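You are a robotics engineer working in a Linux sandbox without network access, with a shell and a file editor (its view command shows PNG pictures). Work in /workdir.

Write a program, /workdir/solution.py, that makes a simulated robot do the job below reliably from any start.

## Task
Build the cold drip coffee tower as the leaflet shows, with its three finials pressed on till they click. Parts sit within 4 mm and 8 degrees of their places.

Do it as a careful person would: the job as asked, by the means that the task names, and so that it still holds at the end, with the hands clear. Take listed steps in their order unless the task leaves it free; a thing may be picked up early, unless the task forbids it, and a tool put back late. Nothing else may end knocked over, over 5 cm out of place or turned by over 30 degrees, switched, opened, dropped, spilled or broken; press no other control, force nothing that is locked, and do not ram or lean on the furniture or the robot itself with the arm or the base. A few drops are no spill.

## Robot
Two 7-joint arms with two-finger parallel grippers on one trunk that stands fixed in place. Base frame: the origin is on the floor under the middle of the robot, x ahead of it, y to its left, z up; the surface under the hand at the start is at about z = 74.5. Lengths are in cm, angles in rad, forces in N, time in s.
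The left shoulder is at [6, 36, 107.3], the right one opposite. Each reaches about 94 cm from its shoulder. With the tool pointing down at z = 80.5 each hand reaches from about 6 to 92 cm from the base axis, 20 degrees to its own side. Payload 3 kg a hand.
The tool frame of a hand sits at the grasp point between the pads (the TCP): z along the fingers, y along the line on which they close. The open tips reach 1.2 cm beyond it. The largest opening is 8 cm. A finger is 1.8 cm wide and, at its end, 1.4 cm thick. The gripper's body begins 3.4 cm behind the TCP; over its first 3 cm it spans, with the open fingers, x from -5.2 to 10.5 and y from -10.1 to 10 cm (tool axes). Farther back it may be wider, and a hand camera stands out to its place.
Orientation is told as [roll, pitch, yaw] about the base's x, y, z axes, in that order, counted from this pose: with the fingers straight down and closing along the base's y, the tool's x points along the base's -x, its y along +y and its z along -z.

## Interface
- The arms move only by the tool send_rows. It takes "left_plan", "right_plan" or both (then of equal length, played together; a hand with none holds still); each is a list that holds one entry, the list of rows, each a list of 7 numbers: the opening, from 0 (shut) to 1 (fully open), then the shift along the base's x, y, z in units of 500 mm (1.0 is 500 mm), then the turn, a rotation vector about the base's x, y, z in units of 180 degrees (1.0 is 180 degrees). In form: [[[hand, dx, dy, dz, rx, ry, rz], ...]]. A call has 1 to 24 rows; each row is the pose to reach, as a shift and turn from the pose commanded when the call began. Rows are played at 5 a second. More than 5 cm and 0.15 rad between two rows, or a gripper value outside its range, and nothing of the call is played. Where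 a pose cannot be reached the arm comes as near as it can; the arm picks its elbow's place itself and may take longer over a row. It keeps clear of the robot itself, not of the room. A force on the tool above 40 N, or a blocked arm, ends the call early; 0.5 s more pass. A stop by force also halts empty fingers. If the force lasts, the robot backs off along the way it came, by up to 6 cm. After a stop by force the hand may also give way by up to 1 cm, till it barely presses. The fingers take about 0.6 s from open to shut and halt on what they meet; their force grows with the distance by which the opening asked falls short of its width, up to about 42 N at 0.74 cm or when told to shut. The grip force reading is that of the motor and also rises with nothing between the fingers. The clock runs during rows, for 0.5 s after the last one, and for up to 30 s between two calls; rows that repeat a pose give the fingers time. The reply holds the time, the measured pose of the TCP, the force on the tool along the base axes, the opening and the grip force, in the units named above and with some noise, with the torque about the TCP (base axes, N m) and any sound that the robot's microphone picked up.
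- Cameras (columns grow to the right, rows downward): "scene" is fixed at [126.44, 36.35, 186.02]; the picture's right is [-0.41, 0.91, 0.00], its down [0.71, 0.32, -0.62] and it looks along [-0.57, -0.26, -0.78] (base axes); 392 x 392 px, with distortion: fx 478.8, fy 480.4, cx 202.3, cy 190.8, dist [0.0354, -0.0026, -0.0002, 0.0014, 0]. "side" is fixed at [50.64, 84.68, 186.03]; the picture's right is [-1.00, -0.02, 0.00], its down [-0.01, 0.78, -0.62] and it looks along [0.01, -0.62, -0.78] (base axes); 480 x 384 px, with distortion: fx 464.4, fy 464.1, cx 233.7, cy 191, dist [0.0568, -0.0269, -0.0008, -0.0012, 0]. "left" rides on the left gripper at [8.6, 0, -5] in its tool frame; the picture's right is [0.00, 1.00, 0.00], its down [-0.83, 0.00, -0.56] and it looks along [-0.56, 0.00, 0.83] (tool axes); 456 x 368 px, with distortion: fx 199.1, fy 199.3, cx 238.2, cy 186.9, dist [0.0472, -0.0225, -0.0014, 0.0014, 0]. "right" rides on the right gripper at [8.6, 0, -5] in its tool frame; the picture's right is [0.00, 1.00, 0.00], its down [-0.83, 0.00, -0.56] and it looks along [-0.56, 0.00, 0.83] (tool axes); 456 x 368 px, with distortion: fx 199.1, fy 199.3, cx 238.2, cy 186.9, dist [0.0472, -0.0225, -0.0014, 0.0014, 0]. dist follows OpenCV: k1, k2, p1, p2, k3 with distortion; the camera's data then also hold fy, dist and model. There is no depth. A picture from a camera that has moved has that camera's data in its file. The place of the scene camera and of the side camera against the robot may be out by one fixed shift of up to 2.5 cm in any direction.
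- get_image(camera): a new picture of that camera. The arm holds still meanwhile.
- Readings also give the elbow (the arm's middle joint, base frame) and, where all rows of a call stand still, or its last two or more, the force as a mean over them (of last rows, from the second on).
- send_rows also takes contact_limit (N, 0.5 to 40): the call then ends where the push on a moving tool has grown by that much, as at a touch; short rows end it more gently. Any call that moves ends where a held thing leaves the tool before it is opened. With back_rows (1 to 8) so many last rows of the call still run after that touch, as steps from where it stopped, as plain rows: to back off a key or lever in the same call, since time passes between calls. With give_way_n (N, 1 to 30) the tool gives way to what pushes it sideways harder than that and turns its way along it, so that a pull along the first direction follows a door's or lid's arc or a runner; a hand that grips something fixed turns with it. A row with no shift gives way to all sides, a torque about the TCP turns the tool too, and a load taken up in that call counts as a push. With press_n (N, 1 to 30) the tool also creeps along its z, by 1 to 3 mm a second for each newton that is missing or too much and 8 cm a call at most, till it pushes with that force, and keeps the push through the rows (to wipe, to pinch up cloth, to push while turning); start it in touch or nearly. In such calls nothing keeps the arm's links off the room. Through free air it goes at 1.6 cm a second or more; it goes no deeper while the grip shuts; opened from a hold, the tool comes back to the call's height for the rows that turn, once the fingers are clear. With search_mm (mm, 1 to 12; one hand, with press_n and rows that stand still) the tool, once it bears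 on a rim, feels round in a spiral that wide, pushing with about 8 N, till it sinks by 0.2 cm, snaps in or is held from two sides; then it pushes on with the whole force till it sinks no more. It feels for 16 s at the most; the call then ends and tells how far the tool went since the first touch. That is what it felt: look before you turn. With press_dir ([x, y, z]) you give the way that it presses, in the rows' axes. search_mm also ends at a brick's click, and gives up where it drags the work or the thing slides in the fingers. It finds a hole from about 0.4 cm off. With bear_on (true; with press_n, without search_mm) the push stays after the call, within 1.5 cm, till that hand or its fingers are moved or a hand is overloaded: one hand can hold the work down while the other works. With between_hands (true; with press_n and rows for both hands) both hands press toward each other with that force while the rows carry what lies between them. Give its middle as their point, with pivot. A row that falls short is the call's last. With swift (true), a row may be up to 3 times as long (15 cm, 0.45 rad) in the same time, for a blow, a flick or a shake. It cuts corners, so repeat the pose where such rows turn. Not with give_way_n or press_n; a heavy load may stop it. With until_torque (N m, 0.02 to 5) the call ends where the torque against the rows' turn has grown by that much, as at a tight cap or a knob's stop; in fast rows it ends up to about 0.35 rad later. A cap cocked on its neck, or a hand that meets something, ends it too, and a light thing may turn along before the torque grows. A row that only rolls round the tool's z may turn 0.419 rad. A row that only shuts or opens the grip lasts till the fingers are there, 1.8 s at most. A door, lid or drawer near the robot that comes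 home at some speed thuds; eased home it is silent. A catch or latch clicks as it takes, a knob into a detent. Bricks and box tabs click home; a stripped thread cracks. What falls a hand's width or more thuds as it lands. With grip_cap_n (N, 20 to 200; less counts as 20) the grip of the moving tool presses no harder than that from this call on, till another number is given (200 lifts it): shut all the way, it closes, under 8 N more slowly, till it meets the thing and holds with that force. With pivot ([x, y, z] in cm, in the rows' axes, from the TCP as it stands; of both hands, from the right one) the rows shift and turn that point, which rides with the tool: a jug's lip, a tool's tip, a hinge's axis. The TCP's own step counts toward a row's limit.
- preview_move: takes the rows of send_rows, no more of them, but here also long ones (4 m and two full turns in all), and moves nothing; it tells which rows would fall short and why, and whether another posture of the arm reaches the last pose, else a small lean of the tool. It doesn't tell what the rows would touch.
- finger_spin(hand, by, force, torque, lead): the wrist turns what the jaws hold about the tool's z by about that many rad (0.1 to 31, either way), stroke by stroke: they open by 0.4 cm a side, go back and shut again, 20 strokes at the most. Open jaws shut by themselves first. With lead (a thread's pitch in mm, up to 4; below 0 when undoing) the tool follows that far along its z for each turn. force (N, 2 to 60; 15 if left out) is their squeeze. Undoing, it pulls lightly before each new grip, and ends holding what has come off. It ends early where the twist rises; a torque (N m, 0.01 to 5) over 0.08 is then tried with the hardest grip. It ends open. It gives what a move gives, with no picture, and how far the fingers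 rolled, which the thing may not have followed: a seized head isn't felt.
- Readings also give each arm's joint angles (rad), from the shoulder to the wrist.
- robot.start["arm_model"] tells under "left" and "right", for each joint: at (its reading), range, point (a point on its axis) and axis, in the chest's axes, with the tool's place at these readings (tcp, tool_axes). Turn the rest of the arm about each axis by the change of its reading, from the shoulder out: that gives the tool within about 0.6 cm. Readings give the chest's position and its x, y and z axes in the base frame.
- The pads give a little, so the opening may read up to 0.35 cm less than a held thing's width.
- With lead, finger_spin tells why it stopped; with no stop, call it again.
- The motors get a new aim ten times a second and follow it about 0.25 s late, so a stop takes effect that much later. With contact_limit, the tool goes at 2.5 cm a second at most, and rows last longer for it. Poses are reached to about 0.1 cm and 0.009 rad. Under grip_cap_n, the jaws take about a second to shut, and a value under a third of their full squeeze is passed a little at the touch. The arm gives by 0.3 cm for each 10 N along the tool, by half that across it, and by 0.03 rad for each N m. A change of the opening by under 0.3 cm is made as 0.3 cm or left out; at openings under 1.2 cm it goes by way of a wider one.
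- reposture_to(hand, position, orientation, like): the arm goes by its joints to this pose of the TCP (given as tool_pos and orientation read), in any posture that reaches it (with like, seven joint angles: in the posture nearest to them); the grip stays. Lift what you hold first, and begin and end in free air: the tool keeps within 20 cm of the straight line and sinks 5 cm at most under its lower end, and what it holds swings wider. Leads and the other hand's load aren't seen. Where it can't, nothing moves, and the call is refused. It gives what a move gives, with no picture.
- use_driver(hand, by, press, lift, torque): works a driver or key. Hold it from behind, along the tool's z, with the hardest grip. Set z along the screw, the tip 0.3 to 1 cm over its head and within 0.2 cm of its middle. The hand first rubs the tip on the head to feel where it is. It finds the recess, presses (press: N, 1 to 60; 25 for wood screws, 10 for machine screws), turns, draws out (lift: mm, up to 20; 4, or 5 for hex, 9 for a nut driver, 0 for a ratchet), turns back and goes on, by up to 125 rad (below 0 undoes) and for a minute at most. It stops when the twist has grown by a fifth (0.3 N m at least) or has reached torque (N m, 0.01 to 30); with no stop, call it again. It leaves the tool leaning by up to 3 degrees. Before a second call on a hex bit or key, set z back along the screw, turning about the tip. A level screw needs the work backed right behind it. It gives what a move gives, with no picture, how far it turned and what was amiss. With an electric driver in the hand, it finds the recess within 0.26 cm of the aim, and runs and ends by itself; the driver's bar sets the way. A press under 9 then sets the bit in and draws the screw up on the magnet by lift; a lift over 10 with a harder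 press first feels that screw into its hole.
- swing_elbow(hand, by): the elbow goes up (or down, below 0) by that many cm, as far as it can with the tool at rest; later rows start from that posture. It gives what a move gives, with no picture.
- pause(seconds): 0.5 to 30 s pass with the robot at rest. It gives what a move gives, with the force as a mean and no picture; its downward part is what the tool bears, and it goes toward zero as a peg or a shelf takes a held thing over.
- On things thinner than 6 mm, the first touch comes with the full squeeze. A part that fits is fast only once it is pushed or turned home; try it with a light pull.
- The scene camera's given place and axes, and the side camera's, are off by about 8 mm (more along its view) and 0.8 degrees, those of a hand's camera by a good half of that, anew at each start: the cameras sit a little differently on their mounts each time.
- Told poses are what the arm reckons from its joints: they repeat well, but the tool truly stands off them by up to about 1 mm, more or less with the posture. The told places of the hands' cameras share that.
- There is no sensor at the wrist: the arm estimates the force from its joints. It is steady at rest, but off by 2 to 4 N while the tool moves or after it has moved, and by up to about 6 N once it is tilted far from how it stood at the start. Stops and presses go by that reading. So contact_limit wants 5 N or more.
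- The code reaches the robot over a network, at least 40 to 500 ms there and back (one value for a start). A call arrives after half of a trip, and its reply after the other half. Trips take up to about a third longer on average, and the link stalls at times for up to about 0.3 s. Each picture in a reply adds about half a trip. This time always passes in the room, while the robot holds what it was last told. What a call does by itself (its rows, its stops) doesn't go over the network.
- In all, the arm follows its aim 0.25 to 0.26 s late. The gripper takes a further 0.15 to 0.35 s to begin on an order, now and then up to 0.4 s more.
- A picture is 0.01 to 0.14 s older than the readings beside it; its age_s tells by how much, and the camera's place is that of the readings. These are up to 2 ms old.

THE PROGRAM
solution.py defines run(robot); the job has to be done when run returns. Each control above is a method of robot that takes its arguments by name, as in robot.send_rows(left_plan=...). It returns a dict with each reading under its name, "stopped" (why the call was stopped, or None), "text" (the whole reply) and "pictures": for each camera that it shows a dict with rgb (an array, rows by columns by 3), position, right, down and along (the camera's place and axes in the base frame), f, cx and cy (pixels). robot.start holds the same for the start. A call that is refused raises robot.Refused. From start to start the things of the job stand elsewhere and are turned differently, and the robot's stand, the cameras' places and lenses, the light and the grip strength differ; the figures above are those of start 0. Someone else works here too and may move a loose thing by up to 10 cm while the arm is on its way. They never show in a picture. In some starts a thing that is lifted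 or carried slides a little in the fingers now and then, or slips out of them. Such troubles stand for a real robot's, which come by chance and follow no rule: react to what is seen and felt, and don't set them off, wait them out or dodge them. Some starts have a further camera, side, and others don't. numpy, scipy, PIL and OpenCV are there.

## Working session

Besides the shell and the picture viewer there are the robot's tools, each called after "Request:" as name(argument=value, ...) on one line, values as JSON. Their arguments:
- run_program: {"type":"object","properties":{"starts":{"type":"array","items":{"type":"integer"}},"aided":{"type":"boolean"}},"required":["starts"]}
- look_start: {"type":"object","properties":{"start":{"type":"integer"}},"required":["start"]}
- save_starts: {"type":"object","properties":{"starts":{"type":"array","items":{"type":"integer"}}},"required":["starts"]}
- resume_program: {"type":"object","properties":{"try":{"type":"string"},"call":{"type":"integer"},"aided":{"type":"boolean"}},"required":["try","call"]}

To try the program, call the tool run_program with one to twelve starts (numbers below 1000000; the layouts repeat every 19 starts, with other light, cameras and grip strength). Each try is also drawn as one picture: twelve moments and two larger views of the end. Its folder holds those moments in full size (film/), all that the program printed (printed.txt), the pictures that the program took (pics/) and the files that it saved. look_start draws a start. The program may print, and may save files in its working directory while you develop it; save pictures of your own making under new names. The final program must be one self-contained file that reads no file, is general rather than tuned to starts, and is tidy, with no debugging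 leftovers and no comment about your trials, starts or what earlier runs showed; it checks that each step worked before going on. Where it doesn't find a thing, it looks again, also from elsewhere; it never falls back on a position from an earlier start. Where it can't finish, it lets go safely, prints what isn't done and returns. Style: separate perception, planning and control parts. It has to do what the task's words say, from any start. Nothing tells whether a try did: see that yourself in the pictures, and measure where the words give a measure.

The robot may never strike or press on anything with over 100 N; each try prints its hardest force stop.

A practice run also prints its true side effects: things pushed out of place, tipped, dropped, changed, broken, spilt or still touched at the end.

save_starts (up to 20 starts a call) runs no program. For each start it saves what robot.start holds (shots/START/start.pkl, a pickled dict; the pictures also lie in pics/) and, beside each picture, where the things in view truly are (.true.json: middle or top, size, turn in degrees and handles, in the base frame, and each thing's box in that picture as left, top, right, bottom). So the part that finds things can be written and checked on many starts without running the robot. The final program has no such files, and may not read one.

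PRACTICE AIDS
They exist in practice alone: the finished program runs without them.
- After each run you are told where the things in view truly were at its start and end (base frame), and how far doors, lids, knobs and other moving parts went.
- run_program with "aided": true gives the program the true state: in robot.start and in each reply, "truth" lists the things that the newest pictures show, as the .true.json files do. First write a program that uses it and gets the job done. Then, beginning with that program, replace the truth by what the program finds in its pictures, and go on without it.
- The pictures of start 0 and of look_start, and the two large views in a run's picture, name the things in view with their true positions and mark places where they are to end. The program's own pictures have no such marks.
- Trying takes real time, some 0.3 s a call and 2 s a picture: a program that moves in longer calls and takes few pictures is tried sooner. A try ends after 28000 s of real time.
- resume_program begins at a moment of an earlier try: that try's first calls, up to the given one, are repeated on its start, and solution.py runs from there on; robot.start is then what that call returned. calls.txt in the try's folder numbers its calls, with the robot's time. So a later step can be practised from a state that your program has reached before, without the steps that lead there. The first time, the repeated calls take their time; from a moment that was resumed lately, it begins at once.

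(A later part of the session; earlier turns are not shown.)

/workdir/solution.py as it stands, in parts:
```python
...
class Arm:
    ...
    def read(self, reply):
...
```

```bash
cd /workdir; cat src/j_plan.py src/k_arm.py; sed -n 288,300p src/l_build.py
```

```text
# ---- Grips and moves -----------------------------------------------------------------

LIFT = 4.0  # how far a part is raised straight up from where it was
DECK_SPAN = 5.8  # from the hole in a deck's middle to its rim


def open_gap(width):
    """The opening with which the hand comes to a part and leaves it."""
    return min(8.0, width + 1.6)


def lift_of(kind):
    """A finial may lie under a deck's rim, so it is raised just a little and then drawn out."""
    return 0.8 if kind is FINIAL else LIFT


@dataclass
class Grips:
    """Ways to hold a part."""
    poses: np.ndarray  # of the tool, in the part's frame
    widths: np.ndarray
    costs: np.ndarray
    sure: np.ndarray  # whether the part can be set into the tower with it


def deck_grips():
    """A deck is taken by its hole and its rim, best from straight above and midway between two pin holes."""
    for bearing, height, side, pitch in itertools.product(range(0, 120, 15), (0.65, 1.35), (-90, 90), (0, -25, 25)):
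        axes = tool_axes(*np.radians([bearing + side, pitch]))
        sure = bearing == 60 and not pitch
        yield make_pose(4.85 * heading(np.radians(bearing)) + height * UP, axes), DECK_SPAN, 1.4 * (height - 0.65), sure


def round_grips(kind):
    """The jaws close across the axis, and the fingers slant against it as far as the hand fits."""
    slants = [*range(-165, 181, 15), *[-52, -22, 22, 52] * (kind is FINIAL)]
    for rank, (height, width) in enumerate(kind.grips + kind.makeshifts):
        hand = np.concatenate([HAND_BODY, finger_spheres(width + 0.3), finger_spheres(open_gap(width))])
        for slant, back in itertools.product(slants, (0, 0.45, 0.7)):
            axes = tool_axes(0, np.radians(slant))
            grip = make_pose(height * UP - back * axes[:, 2], axes)
            skin = to_local(grip, kind.skin)
            on_palm = (np.abs(skin[:, 0]) < 2.2) & (skin[:, 2] < -3.15)
            if (kind.distance(to_world(grip, hand[:, :3])) - hand[:, 3]).min() > -0.12 and not on_palm.any():
                yield grip, width, 0.3 * rank + 0.8 * back + 0.3 * (slant != 0), rank < len(kind.grips)


@functools.lru_cache(maxsize=None)
def grips_of(kind, makeshifts):
    rows = deck_grips() if kind is DECK else round_grips(kind)
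    return Grips(*map(np.array, zip(*[row for row in rows if makeshifts or row[-1]])))


def spins_of(kind, pose):
    """The poses in which a part takes up the same space as in this one."""
    if kind.keyed:
        return pose @ spun(np.arange(3) * 2 * np.pi / 3)
    level = np.arctan2(pose[2, 1], pose[2, 0]) if abs(pose[2, 2]) < 0.999 else -np.arctan2(pose[1, 0], pose[0, 0])
    return pose @ spun(level + np.arange(24) * np.pi / 12)


def rate_grips(kind, grips, widths, pose, things, table_z, chains, slack=0.3):
    """The tool's pose for each grip and spin of a part, and its cost for each arm.

    The hand's model is generous; at a price it may reach into things by the slack.
    """
    tools = spins_of(kind, pose) @ grips[:, None]
    flat = tools.reshape(-1, 4, 4)
    hands = np.repeat([hand_spheres(open_gap(width)) for width in widths], tools.shape[1], 0)
    lean = angle_between(flat[:, :3, 2], -UP)
    chosen = np.flatnonzero(lean < 1.65)
    chosen = chosen[hand_gaps(flat[chosen], hands[chosen], [], table_z)[:, 0] > -slack]
    gaps = FAR
    for shift in (0 * UP, lift_of(kind) * UP, -LIFT * flat[:, :3, 2]):
        gaps = np.minimum(gaps, hand_gaps(shifted(flat, shift)[chosen], hands[chosen], things, table_z))
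        chosen, gaps = chosen[gaps.min(1) > -slack], gaps[gaps.min(1) > -slack]
    cramp = 1.5 * np.exp(-gaps / 0.4) + 0.5 * np.exp(-gaps) + 30 * np.maximum(-gaps, 0)
    plain = 0.8 * lean[chosen] + 0.6 * lean[chosen] ** 2 + cramp.sum(1)
    costs = np.full((len(chains), len(flat)), np.inf)
    for row, chain in zip(costs, chains):
        row[chosen] = plain + posture_costs(chain, flat[chosen], things, table_z)
    return tools, costs.reshape(len(chains), *tools.shape[:2])


def retreat_of(kind, grip):
    """How far the hand has to draw back from a grip till the fingertips are well clear of the part."""
    return 3.2 - min(to_local(grip, kind.skin)[:, 2].min(), 0)


def drawn_back(tool, distance):
    return shifted(tool, -distance * tool[:3, 2])


@dataclass
class Move:
    """One pick and place."""
    cost: float = np.inf
    arm: int = 0
    take: np.ndarray = None  # the tool's pose at the pick
    width: float = 0.0  # of the part between the pads
    goal: np.ndarray = None  # the part's pose at the end
    seat: Seat = None  # None where the part is only put by
    as_ball: bool = False  # a finial taken like an upright one, however it lies


def cheapest(*moves):
    return min(moves, key=lambda move: move.cost)


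def upright(part):
    return Part(part.kind, pose_from(part.kind, part.centre, UP))


class Planner:
    """Finds the moves that bring a part into the tower, among the things that stand round it."""

    FAIR_COST = 9.0

    def __init__(self, part, seats, tower, bench, chains, arm_costs, failed, later=None):
        """Moves like the failed ones cost more. Later is what will stand there when the part goes in."""
        self.part, self.tower, self.bench, self.chains = part, tower, bench, chains
        self.arm_costs, self.failed = np.asarray(arm_costs), failed
        self.things = bench.obstacles(part)
        self.later = later or self.things
        self.sure, self.all = grips_of(part.kind, False), grips_of(part.kind, True)
        self.puts = {seat: self.rate_puts(tower.goal(seat)) for seat in seats}

    def rate(self, grips, pose, things):
        return rate_grips(self.part.kind, grips.poses, grips.widths, pose, things, self.bench.height, self.chains)

    def rate_takes(self, grips, pose):
        tools, costs = self.rate(grips, pose, self.things)
        costs += grips.costs[:, None] + self.arm_costs[:, None, None]
        for move in self.failed:
            unlike = 3 - (tools[..., :3, :3] * move.take[:3, :3]).sum((-1, -2))
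            costs[move.arm] += 0.7 + 2 * np.exp(-unlike / 0.4)
        return tools, costs

    def rate_puts(self, goal):
        """The cost of each grip at a seat, which the camera sees badly from below."""
        tools, costs = self.rate(self.sure, goal, self.later)
        return (costs + 2 * np.maximum(-tools[..., 2, 0] - 0.3, 0)).min(2)

    def takes(self):
        """The tool's poses and their costs for all grips at the part."""
        return self.rate_takes(self.all, self.part.pose)

    def within_reach(self):
        return np.isfinite(self.takes[1]).any()

    @staticmethod
    def move_to(goal, grips, takes, puts, seat=None):
        """The cheapest way to a goal, given what each grip costs at the part and there."""
        tools, totals = takes[0], takes[1] + puts[..., None]
        arm, grip, spin = np.unravel_index(np.argmin(totals), totals.shape)
        return Move(totals[arm, grip, spin], arm, tools[grip, spin], grips.widths[grip], goal, seat)

    def direct(self):
        takes = self.rate_takes(self.sure, self.part.pose)
        return cheapest(Move(), *[self.move_to(self.tower.goal(seat), self.sure, takes, puts, seat)
                                  for seat, puts in self.puts.items()])

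    def onward_cost(self, pose):
        """What it will cost to bring the part into the tower from a pose."""
        takes = self.rate(self.sure, pose, self.later)[1].min(2) + self.sure.costs
        return min([(takes + puts).min() for puts in self.puts.values()], default=0)

    def free_spots(self, count, chain):
        """Bare places within easy reach of an arm, with room for the hand, not far from the part."""
        bare = self.bench.bare[self.tower.distance(self.bench.bare) > 20]
        room = np.full(len(bare), 14.0)
        for thing in self.bench.stands + self.bench.things(self.part):
            room = np.minimum(room, np.min([thing.distance(bare + UP * height) + spare
                                            for height, spare in ((1, 4), (6, 0), (12, 0))], 0))
        stretch = np.abs(np.linalg.norm((bare - chain.shoulder)[:, :2], axis=1) - 47)
        values = room - 0.25 * np.maximum(stretch - 10, 0) - 0.07 * np.linalg.norm(bare - self.part.centre, axis=1)
        values[room < self.part.reach + 5] = -np.inf
        for _ in range(count):
            if len(bare) and np.isfinite(values.max()):
                spot = bare[np.argmax(values)]
                values[np.linalg.norm(bare - spot, axis=1) < 14] = -np.inf
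                yield spot

    def rest_poses(self, spot):
        """How the part may be let go at a spot: the pose, the pose it will settle in, and a cost."""
        kind = self.part.kind
        for tilts in np.radians(kind.rests):
            for level in heading(np.arange(8 if tilts[0] else 1) * np.pi / 4):
                axes = np.outer(np.sin(tilts), level) + np.outer(np.cos(tilts), UP)
                poses = pose_from(kind, spot + kind.rest_height(axes)[:, None] * UP, axes)
                yield *poses, (tilts[1] > 0) + (tilts[0] != tilts[1]) * (1 + abs(tilts[0] - tilts[1]))

    def by_way_of_a_rest(self):
        """The move to a place from which the part goes in more easily; the cost includes going on from there."""
        best, (tools, costs) = Move(), self.takes
        usable = np.isfinite(costs).any((0, 2))
        grips, takes = Grips(*[values[usable] for values in vars(self.all).values()]), (tools[usable], costs[:, usable])
        for spot in self.free_spots(4 * usable.any(), self.chains[np.argmin(costs.min((1, 2)))]):
            for pose, settled, cost in self.rest_poses(spot):
                move = self.move_to(pose, grips, takes, self.rate(grips, pose, self.things)[1].min(2))
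                if move.cost + cost < best.cost:
                    move.cost += cost + min(self.onward_cost(settled), 30)
                    best = cheapest(best, move)
                if best.cost < 1.3 * self.FAIR_COST:
                    return best
            if best.cost < 2 * self.FAIR_COST:
                break
        return best

    def as_ball(self, rise):
        """A finial is round enough to be brought into the open by any grip, best along or across its axis."""
        shifts = np.r_[[0 * UP], 0.4 * heading(np.arange(12) * np.pi / 6)]
        room = gaps_to(self.part.centre + shifts[:, None], [0], self.things, self.bench.height)[:, 1:].min(1)
        ball = shifted(upright(self.part).pose, shifts[np.argmax(np.minimum(room, 1.5))] + rise * UP)
        tools, costs = self.rate_takes(self.sure, ball)
        askew = np.sin(2 * angle_between(tools[..., :3, 1], self.part.axis)) ** 2
        shallow = (tools[..., :3, 3] - self.part.centre)[..., 2] > 0.85
        takes = tools, costs + 2 * askew + 3 * shallow + self.FAIR_COST + 2
        moves = [self.move_to(goal, self.sure, takes, self.rate(self.sure, goal, self.things)[1].min(2))
                 for goal in map(make_pose, self.free_spots(3, self.chains[np.argmin(costs.min((1, 2)))]))]
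        return replace(cheapest(Move(), *moves), as_ball=True)

    def aside(self):
        """The best move that only puts the part by."""
        move = self.by_way_of_a_rest()
        cramped = self.part.kind is FINIAL and self.takes[1].min() > 4
        return cheapest(move, self.as_ball(0), self.as_ball(0.25)) if cramped else move

    def best(self):
        move = self.direct()
        return move if move.cost < self.FAIR_COST else cheapest(move, self.aside())


def placements(load, width, goal, tool, chain, things, table_z):
    """The tool poses that bring a held part to a goal, the best first."""
    tools, costs = rate_grips(load.kind, inverse(load.pose)[None], [width], goal, things, table_z, [chain], 0.5)
    tools, costs = tools[0], costs[0, 0] + 0.1 * np.abs(twist_between(tool, tools[0]))
    return [tools[k] for k in np.argsort(costs) if np.isfinite(costs[k])]


def aligned(load, goal, tool):
    """The tool pose nearest to the given one that puts the held part at the goal."""
    axes = swing((tool @ load.pose)[:3, 2], goal[:3, 2]) @ (tool @ load.pose)[:3, :3]
    if load.kind.keyed:
        axes = max(spins_of(load.kind, goal)[:, :3, :3], key=lambda other: np.trace(other.T @ axes))
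    return make_pose(goal[:3, 3], axes) @ inverse(load.pose)


# ======================================================================================
# Control
# ======================================================================================

class Mishap(Exception):
    """Something went otherwise than planned; the step may be tried again."""


class Impasse(Exception):
    """The job can't be finished."""


class Arm:
    """One arm with its gripper and its camera."""

    WIDEST, EMPTY = 8.0, 0.45

    def __init__(self, robot, side):
        self.robot, self.side, self.sign = robot, side, 1 if side == "left" else -1
        chest = make_pose(robot.start["chest position"], np.transpose(robot.start["chest axes"]))
        self.chain = Chain(robot.start["arm_model"][side], chest)
        self.mount = np.eye(4)  # how the camera sits against its told place
        self.offset = np.zeros(3)  # from the tool's reading to its place as the camera's data give it
        self.opening, self.snaps = 1.0, 0
        self.load = None  # the part in the hand, with its pose in the tool's frame
        self.source = None  # that part as it lay before
        self.width = 0.0  # of that part where it was taken
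        self.trail = []  # the paths by which it came
        self.load_views = []  # the newest pictures since the part was taken
        self.read(robot.start)

    def read(self, reply):
        axes = Rotation.from_euler("xyz", reply[f"{self.side}_orientation"]).as_matrix() @ TOOL_DOWN
        self.pose = make_pose(reply[f"{self.side}_tool_pos"] + self.offset, axes)
        self.joints = np.array(reply[f"{self.side}_joint angles"])
        self.gap = reply[f"{self.side}_finger_gap"]
        self.snaps += any(line.startswith("heard") and ("snap" in line or "click" in line)
                          for line in reply["text"].splitlines())
        return reply["stopped"]

    def held(self):
        return Part(self.load.kind, self.pose @ self.load.pose)

    def rows(self, path, origin):
        """The rows for a path; their turns run on smoothly past half a turn."""
        turns = rotvec(path[:, :3, :3] @ origin[:3, :3].T)
        for k in range(1, len(turns)):
            same = turns[k] + 2 * np.pi * np.outer([0, -1, 1], unit(turns[k]))
            turns[k] = same[np.argmin(np.linalg.norm(same - turns[k - 1], axis=1))]
        return np.c_[np.full(len(path), self.opening), (path[:, :3, 3] - origin[:3, 3]) / 50, turns / np.pi]

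    def send(self, rows, **options):
        """Plays rows and tells why they were stopped, if they were."""
        stopped = self.read(self.robot.send_rows(**{f"{self.side}_plan": [np.asarray(rows).tolist()]}, **options))
        if self.load and (self.gap < self.EMPTY or "left the tool" in (stopped or "")):
            raise Mishap(f"the {self.load.kind.name} slipped out of the {self.side} hand")
        return stopped

    def stand(self, count=1, **options):
        return self.send([[self.opening, 0, 0, 0, 0, 0, 0]] * count, **options)

    def play(self, path, **options):
        origin = self.pose
        while len(path):
            rows = self.rows(path[:23], origin)
            steps = np.pi * np.linalg.norm(np.diff(rows[:, 4:], axis=0), axis=1)
            count = 1 + int(np.argmax(np.r_[(steps > 0.148) | (np.linalg.norm(rows[1:, 4:], axis=1) > 0.97), True]))
            stopped = self.send(np.r_[rows[:count], rows[count - 1:count]], **options)
            if stopped:
                return stopped
            origin, path = path[count - 1], path[count:]
        return None

    def go(self, pose, stride=4.0, **options):
        """Goes straight to a pose, by the stride in each row."""
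        return self.play(path_through(self.pose, pose, stride=stride), **options)

    def is_at(self, pose, within=0.5):
        return (np.linalg.norm(self.pose[:3, 3] - pose[:3, 3]) < within
                and np.linalg.norm(rotvec(self.pose[:3, :3] @ pose[:3, :3].T)) < within / 10)

    def can_follow(self, path):
        few = path[np.unique(np.linspace(0, len(path) - 1, 24).round().astype(int))]
        try:
            reply = self.robot.preview_move(**{f"{self.side}_plan": [self.rows(few, self.pose).tolist()]})
        except self.robot.Refused:
            return False
        return "fall short" not in reply["text"]

    def set_gap(self, gap):
        if self.opening != gap / self.WIDEST:
            self.opening = gap / self.WIDEST
            self.stand()

    def shut_on(self, width):
        """Closes the jaws in steps, so that they meet a part of this width gently."""
        self.opening = 0.0
        gaps = [gap for gap in width + np.arange(1.2, -0.5, -0.4) if gap > 1.3]
        self.send([[gap / self.WIDEST, 0, 0, 0, 0, 0, 0] for gap in gaps + [0]])

    def raise_elbow(self):
        """The elbow sags as the hand turns to and fro; this brings it back up while the tool stays."""
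        easy, able = self.chain.solve(self.chain.forward(self.joints[None])[2], self.joints[None], 10, ease=0.4)
        high, now = self.chain.forward(np.r_[easy, [self.joints]])[0][:, 3, 2]
        if able[0] and high > now + 1.5:
            self.read(self.robot.swing_elbow(hand=self.side, by=float(high - now)))

    def is_contorted(self, by=1.3):
        """Whether the joints are far from the easy posture for the tool's pose."""
        return np.abs(self.joints - self.chain.reach(self.pose[None])[0][0]).max() > by

    def reposture(self, pose):
        """Goes to a pose by the joints, into an easy posture."""
        orientation = Rotation.from_matrix(pose[:3, :3] @ TOOL_DOWN).as_euler("xyz")
        like = self.chain.reach(pose[None])[0][0]
        self.read(self.robot.reposture_to(hand=self.side, position=pose[:3, 3].tolist(),
                                          orientation=orientation.tolist(), like=like.tolist()))

    def look(self):
        picture = self.robot.get_image(camera=self.side)["pictures"][self.side]
        view = View(picture, self.mount, self.gap, self.load)
        self.offset = self.offset + view.tool[:3, 3] - self.pose[:3, 3]
        self.pose = view.tool
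        self.load_views = self.load_views[-2:] + [view] if self.load else []
        return view


        arm.load = squared_up(Part(kind, inverse(views[-1].tool) @ (upright(part) if move.as_ball else part).pose))
        self.bench.parts.remove(part)
        arm.go(shifted(arm.pose, max(lift_of(kind), self.tower.take_out(part)) * UP), 1.0)
        if kind is FINIAL:
            arm.go(drawn_back(arm.pose, LIFT), 1.0)

    def carry(self, arm, goal, above, targets=None):
        """Brings the load over its goal, with pictures of the targets on the way. Gives the pictures."""
        views = []
        for tool in placements(arm.load, arm.gap, goal, arm.pose, arm.chain, self.bench.obstacles(), self.bench.height)[:8]:
            if targets is not None and len(views) < 2:
                views += self.look_at(arm, targets, 2, [tool[:3, :3]], views, others=False)
            if self.travel(arm, shifted(tool, above * UP), tool):
```

```bash
cd /workdir; cat src/i_clear.py; cat devtail.py droptail.py mk.py lg.sh
```

```text
# ---- Keeping clear -------------------------------------------------------------------

FAR = 3.0  # gaps wider than this are all the same


def spheres(xs, ys, depths, radius):
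    """A block of spheres in the tool's frame: x, y, z and radius. Depths count back from the TCP."""
    return lattice(xs, ys, -np.array(depths), [radius]).reshape(-1, 4)


HAND_BODY = np.concatenate([
    spheres([-1.0, 1.0], np.linspace(-9.3, 9.3, 12), [4.4], 1.35),  # palm
    spheres([-1.1, 1.1], np.linspace(-8.3, 8.3, 6), [7.8], 2.6),
    spheres([0.0], [-8.5, 8.5], [11.0], 3.6),  # cable
    spheres([-3.9], [-2.4, 0, 2.4], [5.4, 7.0], 1.8),  # box opposite the camera
    spheres([9.0], [-0.9, 0.9], [6.5], 2.5),  # camera
    spheres([5.5], [0.0], [8.2], 2.0),
    spheres([0.0], [0.0], [12.5, 15.5], 5.0),  # flange
    spheres([0.0], [-5.5, 5.5], [13.0], 4.3),
    spheres([0.0], [0.0], [20.7], 6.5),
])


# The forearm bulges to one side of the wrist: how far back, how far aside, radius.
FOREARM = np.array([(0, 0, 7), (0, 7.5, 7), (8, 6.5, 7), (16, 3, 7.5), (25, 0, 7.5)])


def finger_spheres(gap):
    return np.concatenate([block for side in (-1, 1) for block in (
        spheres([-0.7, 0, 0.7], side * (gap / 2 + np.array([0.2, 1.25])), [-1.0, -0.3, 0.4], 0.3),
        spheres([0.0], side * (gap / 2 + np.array([0.95, 1.3])), [1.3], 0.95),
        spheres([0.0], side * (gap / 2 + np.array([0.95, 1.8])), [2.6], 0.95))])


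def hand_spheres(gap, load=None):
    """The hand at an opening, and the part in it."""
    blocks = [HAND_BODY, finger_spheres(gap)]
    if load:
        blocks.append(np.pad(load.skin(90), ((0, 0), (0, 1))))
    return np.concatenate(blocks)


def gaps_to(points, radii, things, table_z):
    """For each set of spheres, its gap to the table and to each thing."""
    points, radii = points.astype(np.float32), np.asarray(radii, np.float32)
    radii = np.broadcast_to(radii, points.shape[:2])
    low, high = (points - radii[..., None]).min(1), (points + radii[..., None]).max(1)
    gaps = np.full((len(points), 1 + len(things)), FAR)
    gaps[:, 0] = low[:, 2] - table_z
    for k, thing in enumerate(things, 1):
        near = np.linalg.norm(np.clip(thing.centre, low, high) - thing.centre, axis=1) < thing.reach + FAR
        if near.any():
            gaps[near, k] = (thing.distance(points[near]) - radii[near]).min(1)
    return np.minimum(gaps, FAR)


def hand_gaps(tools, hand, things, table_z):
    return gaps_to(to_world(tools, hand[..., :3]), hand[..., 3], things, table_z)


def arm_gaps(chain, joints, things, table_z):
    """How far the forearm stays from all things, from the robot's trunk and from its other shoulder."""
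    points, axes, _ = chain.forward(joints)
    forearm = points[:, 4:5] + chain.mirror * (FOREARM[:, :1] * axes[:, 4:5] - FOREARM[:, 1:2] * axes[:, 5:6])
    forearm = np.concatenate([forearm, points[:, 3:4]], 1)
    trunk = np.hypot(np.maximum(points[:, 4, 0] - 8, 0), np.maximum(np.abs(points[:, 4, 1]) - 12, 0)) - 10
    shoulder = np.linalg.norm(forearm - chain.shoulder * [1, -1, 1], axis=-1).min(1) - 25.5
    return np.min([gaps_to(forearm, np.r_[FOREARM[:, 2], 8], things, table_z).min(1), trunk, shoulder], 0)


def posture_costs(chain, tools, things, table_z):
    """How awkward it is for an arm to reach each pose; infinite where it can't."""
    if not len(tools):
        return np.zeros(0)
    joints, able = chain.reach(tools)
    gaps = arm_gaps(chain, joints, things, table_z)
    across = np.maximum(0, -np.sign(chain.shoulder[1]) * tools[:, 1, 3])
    costs = 1.5 * chain.strain(joints) + 2 * np.exp(-gaps) + 0.06 * across + 0.03 * (joints[:, 6] - EASY_POSTURE[6]) ** 2
    return np.where(able & (gaps > 0) & (across < 22), costs, np.inf)


# ---- Paths ---------------------------------------------------------------------------

RISES = (0, 4, 9, 15, 22, 31)
CEILING = 134.0


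def path_shapes(start, end, ways, home):
    """Corners for paths that go out one way, across and in another way, straight or bent towards the arm's home."""
    for up, down in itertools.product(RISES, RISES):
        first, last = start + up * ways[0], end + down * ways[1]
        slope = abs(first[2] - last[2])
        if max(first[2], last[2]) < max(CEILING, start[2] + 1, end[2] + 1) and (slope < 7 or 0 in (up, down) or up == 4):
            yield [first, last]
            if np.linalg.norm((first - last)[:2]) > 15:
                middle = 0.35 * (first + last) + 0.3 * home
                yield [first, np.r_[middle[:2], max(first[2], last[2])], last]


def ways_out(start, end):
    """How a path may leave its ends: straight up, or else back along a leaning tool."""
    return itertools.product(*[[UP] + [unit(0.1 * UP - pose[:3, 2])] * int(pose[2, 2] > -0.99) for pose in (start, end)])


def routes(chain, joints, start, end, ways, hand, things, table_z, stride, then=None):
    """Paths that keep the hand and the arm clear and from which the arm can go on, the best first."""
    home = chain.shoulder * [0, 0.7, 1] + 45 * EX
    twist = twist_between(start, end)
    shapes = [(corners, laps) for corners in path_shapes(start[:3, 3], end[:3, 3], ways, home)
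              for laps in ((0, -np.sign(twist)) if abs(twist) > 0.5 else (0,))]
    rough = np.array([path_through(start, end, corners, laps, 20) for corners, laps in shapes])
    onward = path_through(end, end if then is None else then, count=2)
    tracks, able = chain.follow(np.concatenate([rough, np.broadcast_to(onward, (len(rough), 2, 4, 4))], 1), joints)
    leeway = min(0.0, arm_gaps(chain, joints[None], things, table_z)[0] - 0.5)
    able &= arm_gaps(chain, tracks.reshape(-1, 7), things, table_z).reshape(len(rough), -1).min(1) > leeway
    strains = chain.strain(tracks)
    paths = {k: path_through(start, end, *shapes[k]) for k in np.flatnonzero(able)}
    queue = sorted((len(path) + 5 * strains[k].max() + 10 * strains[k, -1], k, False) for k, path in paths.items())
    at_ends = hand_gaps(np.array([start, end]), hand, things, table_z)
    while queue:
        cost, k, rated = heapq.heappop(queue)
        if rated:
            yield path_through(start, end, *shapes[k], stride=stride)
            continue
        dense = path_through(start, end, *shapes[k], 2 * len(paths[k]))
        gaps = hand_gaps(dense, hand, things, table_z)
        away = [np.linalg.norm(dense[:, :3, 3] - pose[:3, 3], axis=1)[:, None] for pose in (start, end)]
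        wanted = np.minimum(FAR, np.minimum(at_ends[0] + 0.25 * away[0], at_ends[1] + 0.25 * away[1]))
        if (gaps > np.minimum(wanted - 0.4, 0.4)).all():
            heapq.heappush(queue, (cost + 4 * (np.maximum(wanted - gaps, 0).max(1) ** 2).sum(), k, True))


# ---- Places to look from ---------------------------------------------------------------

def viewpoints(chain, axes, targets, hand, load, bench, count, earlier=()):
    """Tool poses with these axes from which the camera sees the targets well and from different sides,
    and what they are worth together."""
    camera, centre = axes @ CAMERA_IN_TOOL[:3, :3], targets.mean(0)
    rays = unit(lattice(np.linspace(-0.6, 0.6, 5), [-0.6, -0.35, -0.1, 0.12], [1.0]).reshape(-1, 3)) @ camera.T
    eyes = (centre - np.multiply.outer([12.0, 15, 18, 22, 26, 31, 37], rays)).reshape(-1, 3)
    tools = make_pose(eyes - axes @ CAMERA_IN_TOOL[:3, 3], axes)
    sag = 2.5 * UP * bool(load)  # a load may slide down in the fingers
    free = hand_gaps(shifted(tools, -sag), hand, bench.obstacles(), bench.height).min(1) > 2
    eyes, tools = eyes[free], tools[free]
    costs = posture_costs(chain, tools, bench.obstacles(), bench.height)
    values = np.zeros(len(eyes))
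    for k in np.flatnonzero(costs < 6):
        local = (targets - eyes[k]) @ camera
        across, down = local[:, :2].T / np.maximum(local[:, 2], 0.1)
        screens = bench.things() + ([Part(load.kind, tools[k] @ load.pose)] if load else [])
        shown = (np.abs(across) < 1.05) & (down > -0.86) & (down < 0.27) & ~hidden(targets, eyes[k], screens)
        values[k] = shown.mean() ** 1.5 / np.linalg.norm(eyes[k] - centre) / (1 + 0.2 * costs[k])
    chosen, used, worth = [], list(earlier), 0.0
    while len(chosen) < count and values.any():
        parallax = [angle_between(unit(eyes - centre), unit(eye - centre)) for eye in used]
        gains = values * np.min([np.full(len(eyes), 0.75)] + parallax, 0)
        best = np.argmax(gains)
        chosen.append(tools[best])
        used.append(eyes[best])
        values[best], worth = 0, worth + gains[best]
    return chosen, worth




# DEV ----------------------------------------------------------------------------------
import time as _t, pickle as _p, traceback as _tb, builtins as _b
np.set_printoptions(precision=2, suppress=True, linewidth=200)
_N={'drip tower base':BASE,'drip carafe':CARAFE,'short tower post':SHORT_POST,'long tower post':LONG_POST,'tower deck':DECK,'grounds glass':GROUNDS_GLASS,'filter stone':STONE,'water flask':FLASK,'flask lid':LID,'finial':FINIAL}
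_KN={v:k for k,v in list(globals().items()) if isinstance(v,Kind)}
_S=dict(truth=[],n=0,t=0,log=[],calls=0,f=None,b=None)
def _w(*a):
    print(f"{_S['t']:.0f}s c{_S['calls']} p{_S['n']}",*a,file=_S['f'],flush=True)
def _pk(p): return p and (_KN[p.kind],p.pose.copy(),p.score)
def _err(p):
    T=[t for t in _S['truth'] if _N.get(t['name']) is p.kind]
    if not T: return f'{p.centre} t{np.degrees(np.arccos(np.clip(p.axis[2],-1,1))):.0f} s{p.score:.2f} notruth'
    t=min(T,key=lambda t:np.linalg.norm(p.centre-t['centre']))
    s=f"{p.centre} err{p.centre-t['centre']} t{np.degrees(np.arccos(np.clip(p.axis[2],-1,1))):.1f}/{t['tilt']} s{p.score:.2f}"
    if p.kind.keyed: s+=f" dyaw{(np.degrees(np.arctan2(p.pose[1,0],p.pose[0,0]))-t['yaw']-90+60)%120-60:.1f}"
    return s
class _R:
    def __init__(s,r): s.r=r; s.start=r.start; s.Refused=r.Refused
    def __getattr__(s,k):
        def f(**kw):
            try: o=getattr(s.r,k)(**kw)
            except s.Refused as e: _w('REFUSED',k,e); raise
            _S['calls']+=1; _S['t']=o.get('time_s',_S['t'])
            if k=='get_image':
                t=o.get('truth') or []; _S['truth']=t['things'] if isinstance(t,dict) else t
                _S['pic']={a:b for a,b in o['pictures'][kw['camera']].items() if a!='rgb'}
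            ex=[x for x in o['text'].split('\n') if x and not x.startswith(('left_','right_','chest','time_s','left joints','right joints','stopped','every row','stops so far'))] if k!='get_image' else []
            if o['stopped'] or ex:
                side='left' if 'left_plan' in kw else 'right'
                _w('   ',k,(o['stopped'] or '')[:90],str(ex)[:230],o.get(side+'_tool_pos'),o.get(side+'_force'),o.get(side+'_finger_gap'))
            if k=='reposture_to': _w('REPOSTURE',kw['hand'])
            return o
        return f
def _hook(c,name,after=None,before=None):
    o=getattr(c,name) if isinstance(c,type) else c[name]
    def f(*a,**k):
        if before: before(*a,**k)
        r=o(*a,**k)
        if after: after(r,*a,**k)
        return r
    if isinstance(c,type): setattr(c,name,f)
    else: c[name]=f
def _look(v,arm):
    v.n=_S['n']; _S['n']+=1
    _S['log'].append(dict(ev='view',n=v.n,side=arm.side,pic=_S['pic'],mount=arm.mount,gap=arm.gap,load=_pk(arm.load),truth=_S['truth'],joints=arm.joints,call=_S['calls']))
def _ev(ev,views=(),**k):
    B=_S['b']; bench=B.bench
    _S['log'].append(dict(ev=ev,views=[v.n for v in views],parts=[_pk(p) for p in bench.parts],fix=[_pk(p) if isinstance(p,Part) else (p.pose,p.section,p.half_width) for p in bench.fixtures],
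        mats=[(p.pose,p.section,p.half_width) for p in bench.mats],outline=bench.outline,height=bench.height,bare=bench.bare if ev=='survey' else None,
        seats=[bench.parts.index(s.part) if s.part in bench.parts else None for s in B.tower.seats] if B.tower else None,**k))
def _held(arm): return Part(arm.load.kind,arm.pose@arm.load.pose,arm.load.score)
_hook(Arm,'look',_look)
_hook(Builder,'__init__',lambda r,b,robot:_S.update(b=b))
_hook(Builder,'survey',lambda r,b:(_ev('survey'),_w('survey',b.bench.height,[(p.kind.name[:5],round(p.score,2)) for p in b.bench.parts+b.bench.fixtures if isinstance(p,Part)])))
_hook(globals(),'find_again',before=lambda p,v,bench:_ev('inspect',v,part=bench.parts.index(p)),after=lambda r,p,v,bench:_w('inspect',p.kind.name,len(v),_err(r) if r else 'NONE','moved %.1f'%np.linalg.norm(r.centre-p.centre) if r else ''))
_hook(Builder,'confirm',before=lambda b,p,v:_ev('confirm',v,part=b.bench.parts.index(p)),after=lambda r,b,p,v:_w('  confirm',_err(p)))
_hook(Builder,'pick',before=lambda b,arm,p,mv,v:_w('PICK',p.kind.name,arm.side,'c%.1f'%mv.cost,'ball' if mv.as_ball else 'seat' if mv.seat else 'rest','lean %.0f'%np.degrees(angle_between(mv.take[:3,2],-UP)),'slant %.0f'%np.degrees(angle_between(mv.take[:3,2],-p.axis))),after=lambda r,b,arm,*a:_w('  gap',arm.gap,'q',arm.joints))
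_hook(Builder,'recover',before=lambda b:_p.dump(_S['log'],open('log.pkl','wb')))
_hook(globals(),'fit_tower',before=lambda t,g,v,b:_ev('tower',v,guides=[t.seats.index(s) for s in g]),after=lambda r,t,g,v,b:_w('  tower',r,'%.2f'%_S['tshare'],[_err(s.part) for s in g][:1]))
_hook(globals(),'fit_parts',after=lambda r,p,*a,**k:p[0].kind is BASE and _S.update(tshare=r[1]))
_hook(globals(),'find_tower',before=lambda t,v,b:_ev('findtower',v),after=lambda r,t,v,b:_w('FINDTOWER',r,_err(t.foot.part)))
_hook(globals(),'find_parts',before=lambda w,v,bench,known,lo,hi,*a,**k:_S['b'].bench is bench and _ev('find',v,wanted={_KN[a]:b for a,b in w.items()},lo=lo,hi=hi))
def _play(r,arm,path,**k):
    if len(path)>3 and not r:
        q=arm.chain.follow(path[None],_S['q0'])[0][0,-1]; d=np.abs(q-arm.joints).max()
        _S['log'].append(dict(ev='play',side=arm.side,q0=_S['q0'],q1=arm.joints,path=path.astype('f4')))
_hook(Arm,'play',before=lambda arm,path,**k:_S.update(q0=arm.joints),after=_play)
def _elb(r,arm):
    if np.abs(arm.joints-_S['qe']).max()>1e-9: _w('  elbow',_S['qe'],arm.joints,arm.pose[:3,3]-_S['pe'])
_hook(Arm,'raise_elbow',before=lambda arm:_S.update(qe=arm.joints,pe=arm.pose[:3,3]),after=_elb)
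_hook(globals(),'fit_load',before=lambda l,v,th:_ev('load',v,load=_pk(l)),after=lambda r,l,v,th:_w('  load',r.pose[:3,3]-l.pose[:3,3],np.degrees(rotvec(r.pose[:3,:3]@l.pose[:3,:3].T)),'s%.2f'%r.score))
_hook(Builder,'sink',before=lambda b,arm,t:arm.load and _w('  over',_err(_held(arm)),'lean %.0f'%np.degrees(angle_between(arm.pose[:3,2],-UP))),after=lambda r,b,arm,t:_w('  left %.2f'%r))
_hook(globals(),'is_gone',after=lambda r,p,v,b:r and (_ev('gone',v,part=b.parts.index(p)),_w('GONE',p.kind.name,_err(p))))
_hook(Builder,'check_seat',before=lambda b,arm,p,s:_ev('seat',part=b.bench.parts.index(p),seat=b.tower.seats.index(s),first=_S['n']),after=lambda r,b,arm,p,s:_w('SEATED',p.kind.name,_err(p),'cpu %.0f'%_t.process_time()))
_hook(Builder,'put_back',after=lambda r,b,arm:_w('PUTBACK',r))
_hook(Builder,'blocker_of',after=lambda r,b,p:_w('BLOCKER',p.kind.name,r and r.kind.name))
_hook(Builder,'put_by',after=lambda r,b,arm,g:_w('PUTBY',r.kind.name,r.centre,r.axis))
_hook(Builder,'search_near',after=lambda r,b,p:_w('search_near',p.kind.name,[_err(q) for q in b.known(p.kind)]))
_hook(Builder,'search_table',after=lambda r,b:(_ev('search'),_w('search_table',{k.name:len(b.known(k)) for k in CONTENTS if len(b.known(k))<CONTENTS[k]})))
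_hook(Builder,'travel',after=lambda r,b,arm,end,then=None:r or _w('NOWAY',arm.side,arm.pose[:3,3],end[:3,3],end[:3,2],arm.joints))
_hook(Builder,'retrace',after=lambda r,b,arm:_w('RETRACE',r))
_hook(Mishap,'__init__',lambda r,s,msg:_w('MISHAP',msg))
_run=run
def run(robot):
    _S['f']=open('dev.txt','w')
    try: _run(_R(robot))
    except Exception: _w(_tb.format_exc()); print(_tb.format_exc()[-600:])
    _w('END cpu %.0f'%_t.process_time()); _p.dump(_S['log'],open('log.pkl','wb'))

# DEV forced drops
_DR=dict(rng=None,left=None,done=set(),p=P_)
def _picked(r,b,arm,p,mv,v):
    if _DR['rng'] is None: _DR['rng']=np.random.default_rng(int(abs(b.robot.start['left_tool_pos'][0]*100+b.robot.start['right_tool_pos'][1]*1000))+SEED_)
    g=_DR['rng']; _DR['left']=None
    if mv.seat and g.uniform()<_DR['p'].get(p.kind.name,_DR['p']['*']) and p.kind not in _DR['done']: _DR['left']=int(g.choice([2,3,4,4,5,5,6,7,9,12]));_DR['done'].add(p.kind)
_hook(Builder,'pick',after=_picked)
_send=Arm.send
def _send2(arm,rows,**k):
    if arm.load and _DR['left'] is not None and not k and len(rows)>4:
        n=min(_DR['left'],len(rows)-2); _DR['left']=None; rows=np.array(rows)[:n+2]; rows[max(0,n-2):,0]=min(1,(arm.gap+1.2)/8)
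        arm.read(arm.robot.send_rows(**{arm.side+'_plan':[rows.tolist()]})); _w('DROP',arm.load.kind.name,arm.pose[:3,3])
        return _send(arm,[[0,0,0,0,0,0,0]]*5)
    return _send(arm,rows,**k)
Arm.send=_send2
import glob,sys
s=''.join(open(f).read() for f in sorted(glob.glob('/workdir/src/*.py')))
open('/workdir/main.py','w').write(s)
if 'dev' in sys.argv: open('/workdir/solution.py','w').write(s+open('/workdir/devtail.py').read())
if 'final' in sys.argv: open('/workdir/solution.py','w').write(s)
if 'drop' in sys.argv: open('/workdir/solution.py','w').write(s+open('/workdir/devtail.py').read()+open('/workdir/droptail.py').read().replace('P_)',sys.argv[2]+')').replace('SEED_',sys.argv[3]))
#!/bin/bash
# usage: lg.sh dir [grep pattern]
grep -v "as much as was asked" runs/$1/dev.txt | grep -v "send_rows  \['stops so far[^']*'\]" | sed 's/; the commanded pose is now the measured one//; s/stopped in row//' | grep -E "${2:-.}" | cut -c1-${3:-170}
```

```bash
cd /workdir; python mk.py dev; python -c "import ast;ast.parse(open('solution.py').read())"
```

```text
(no output)
```

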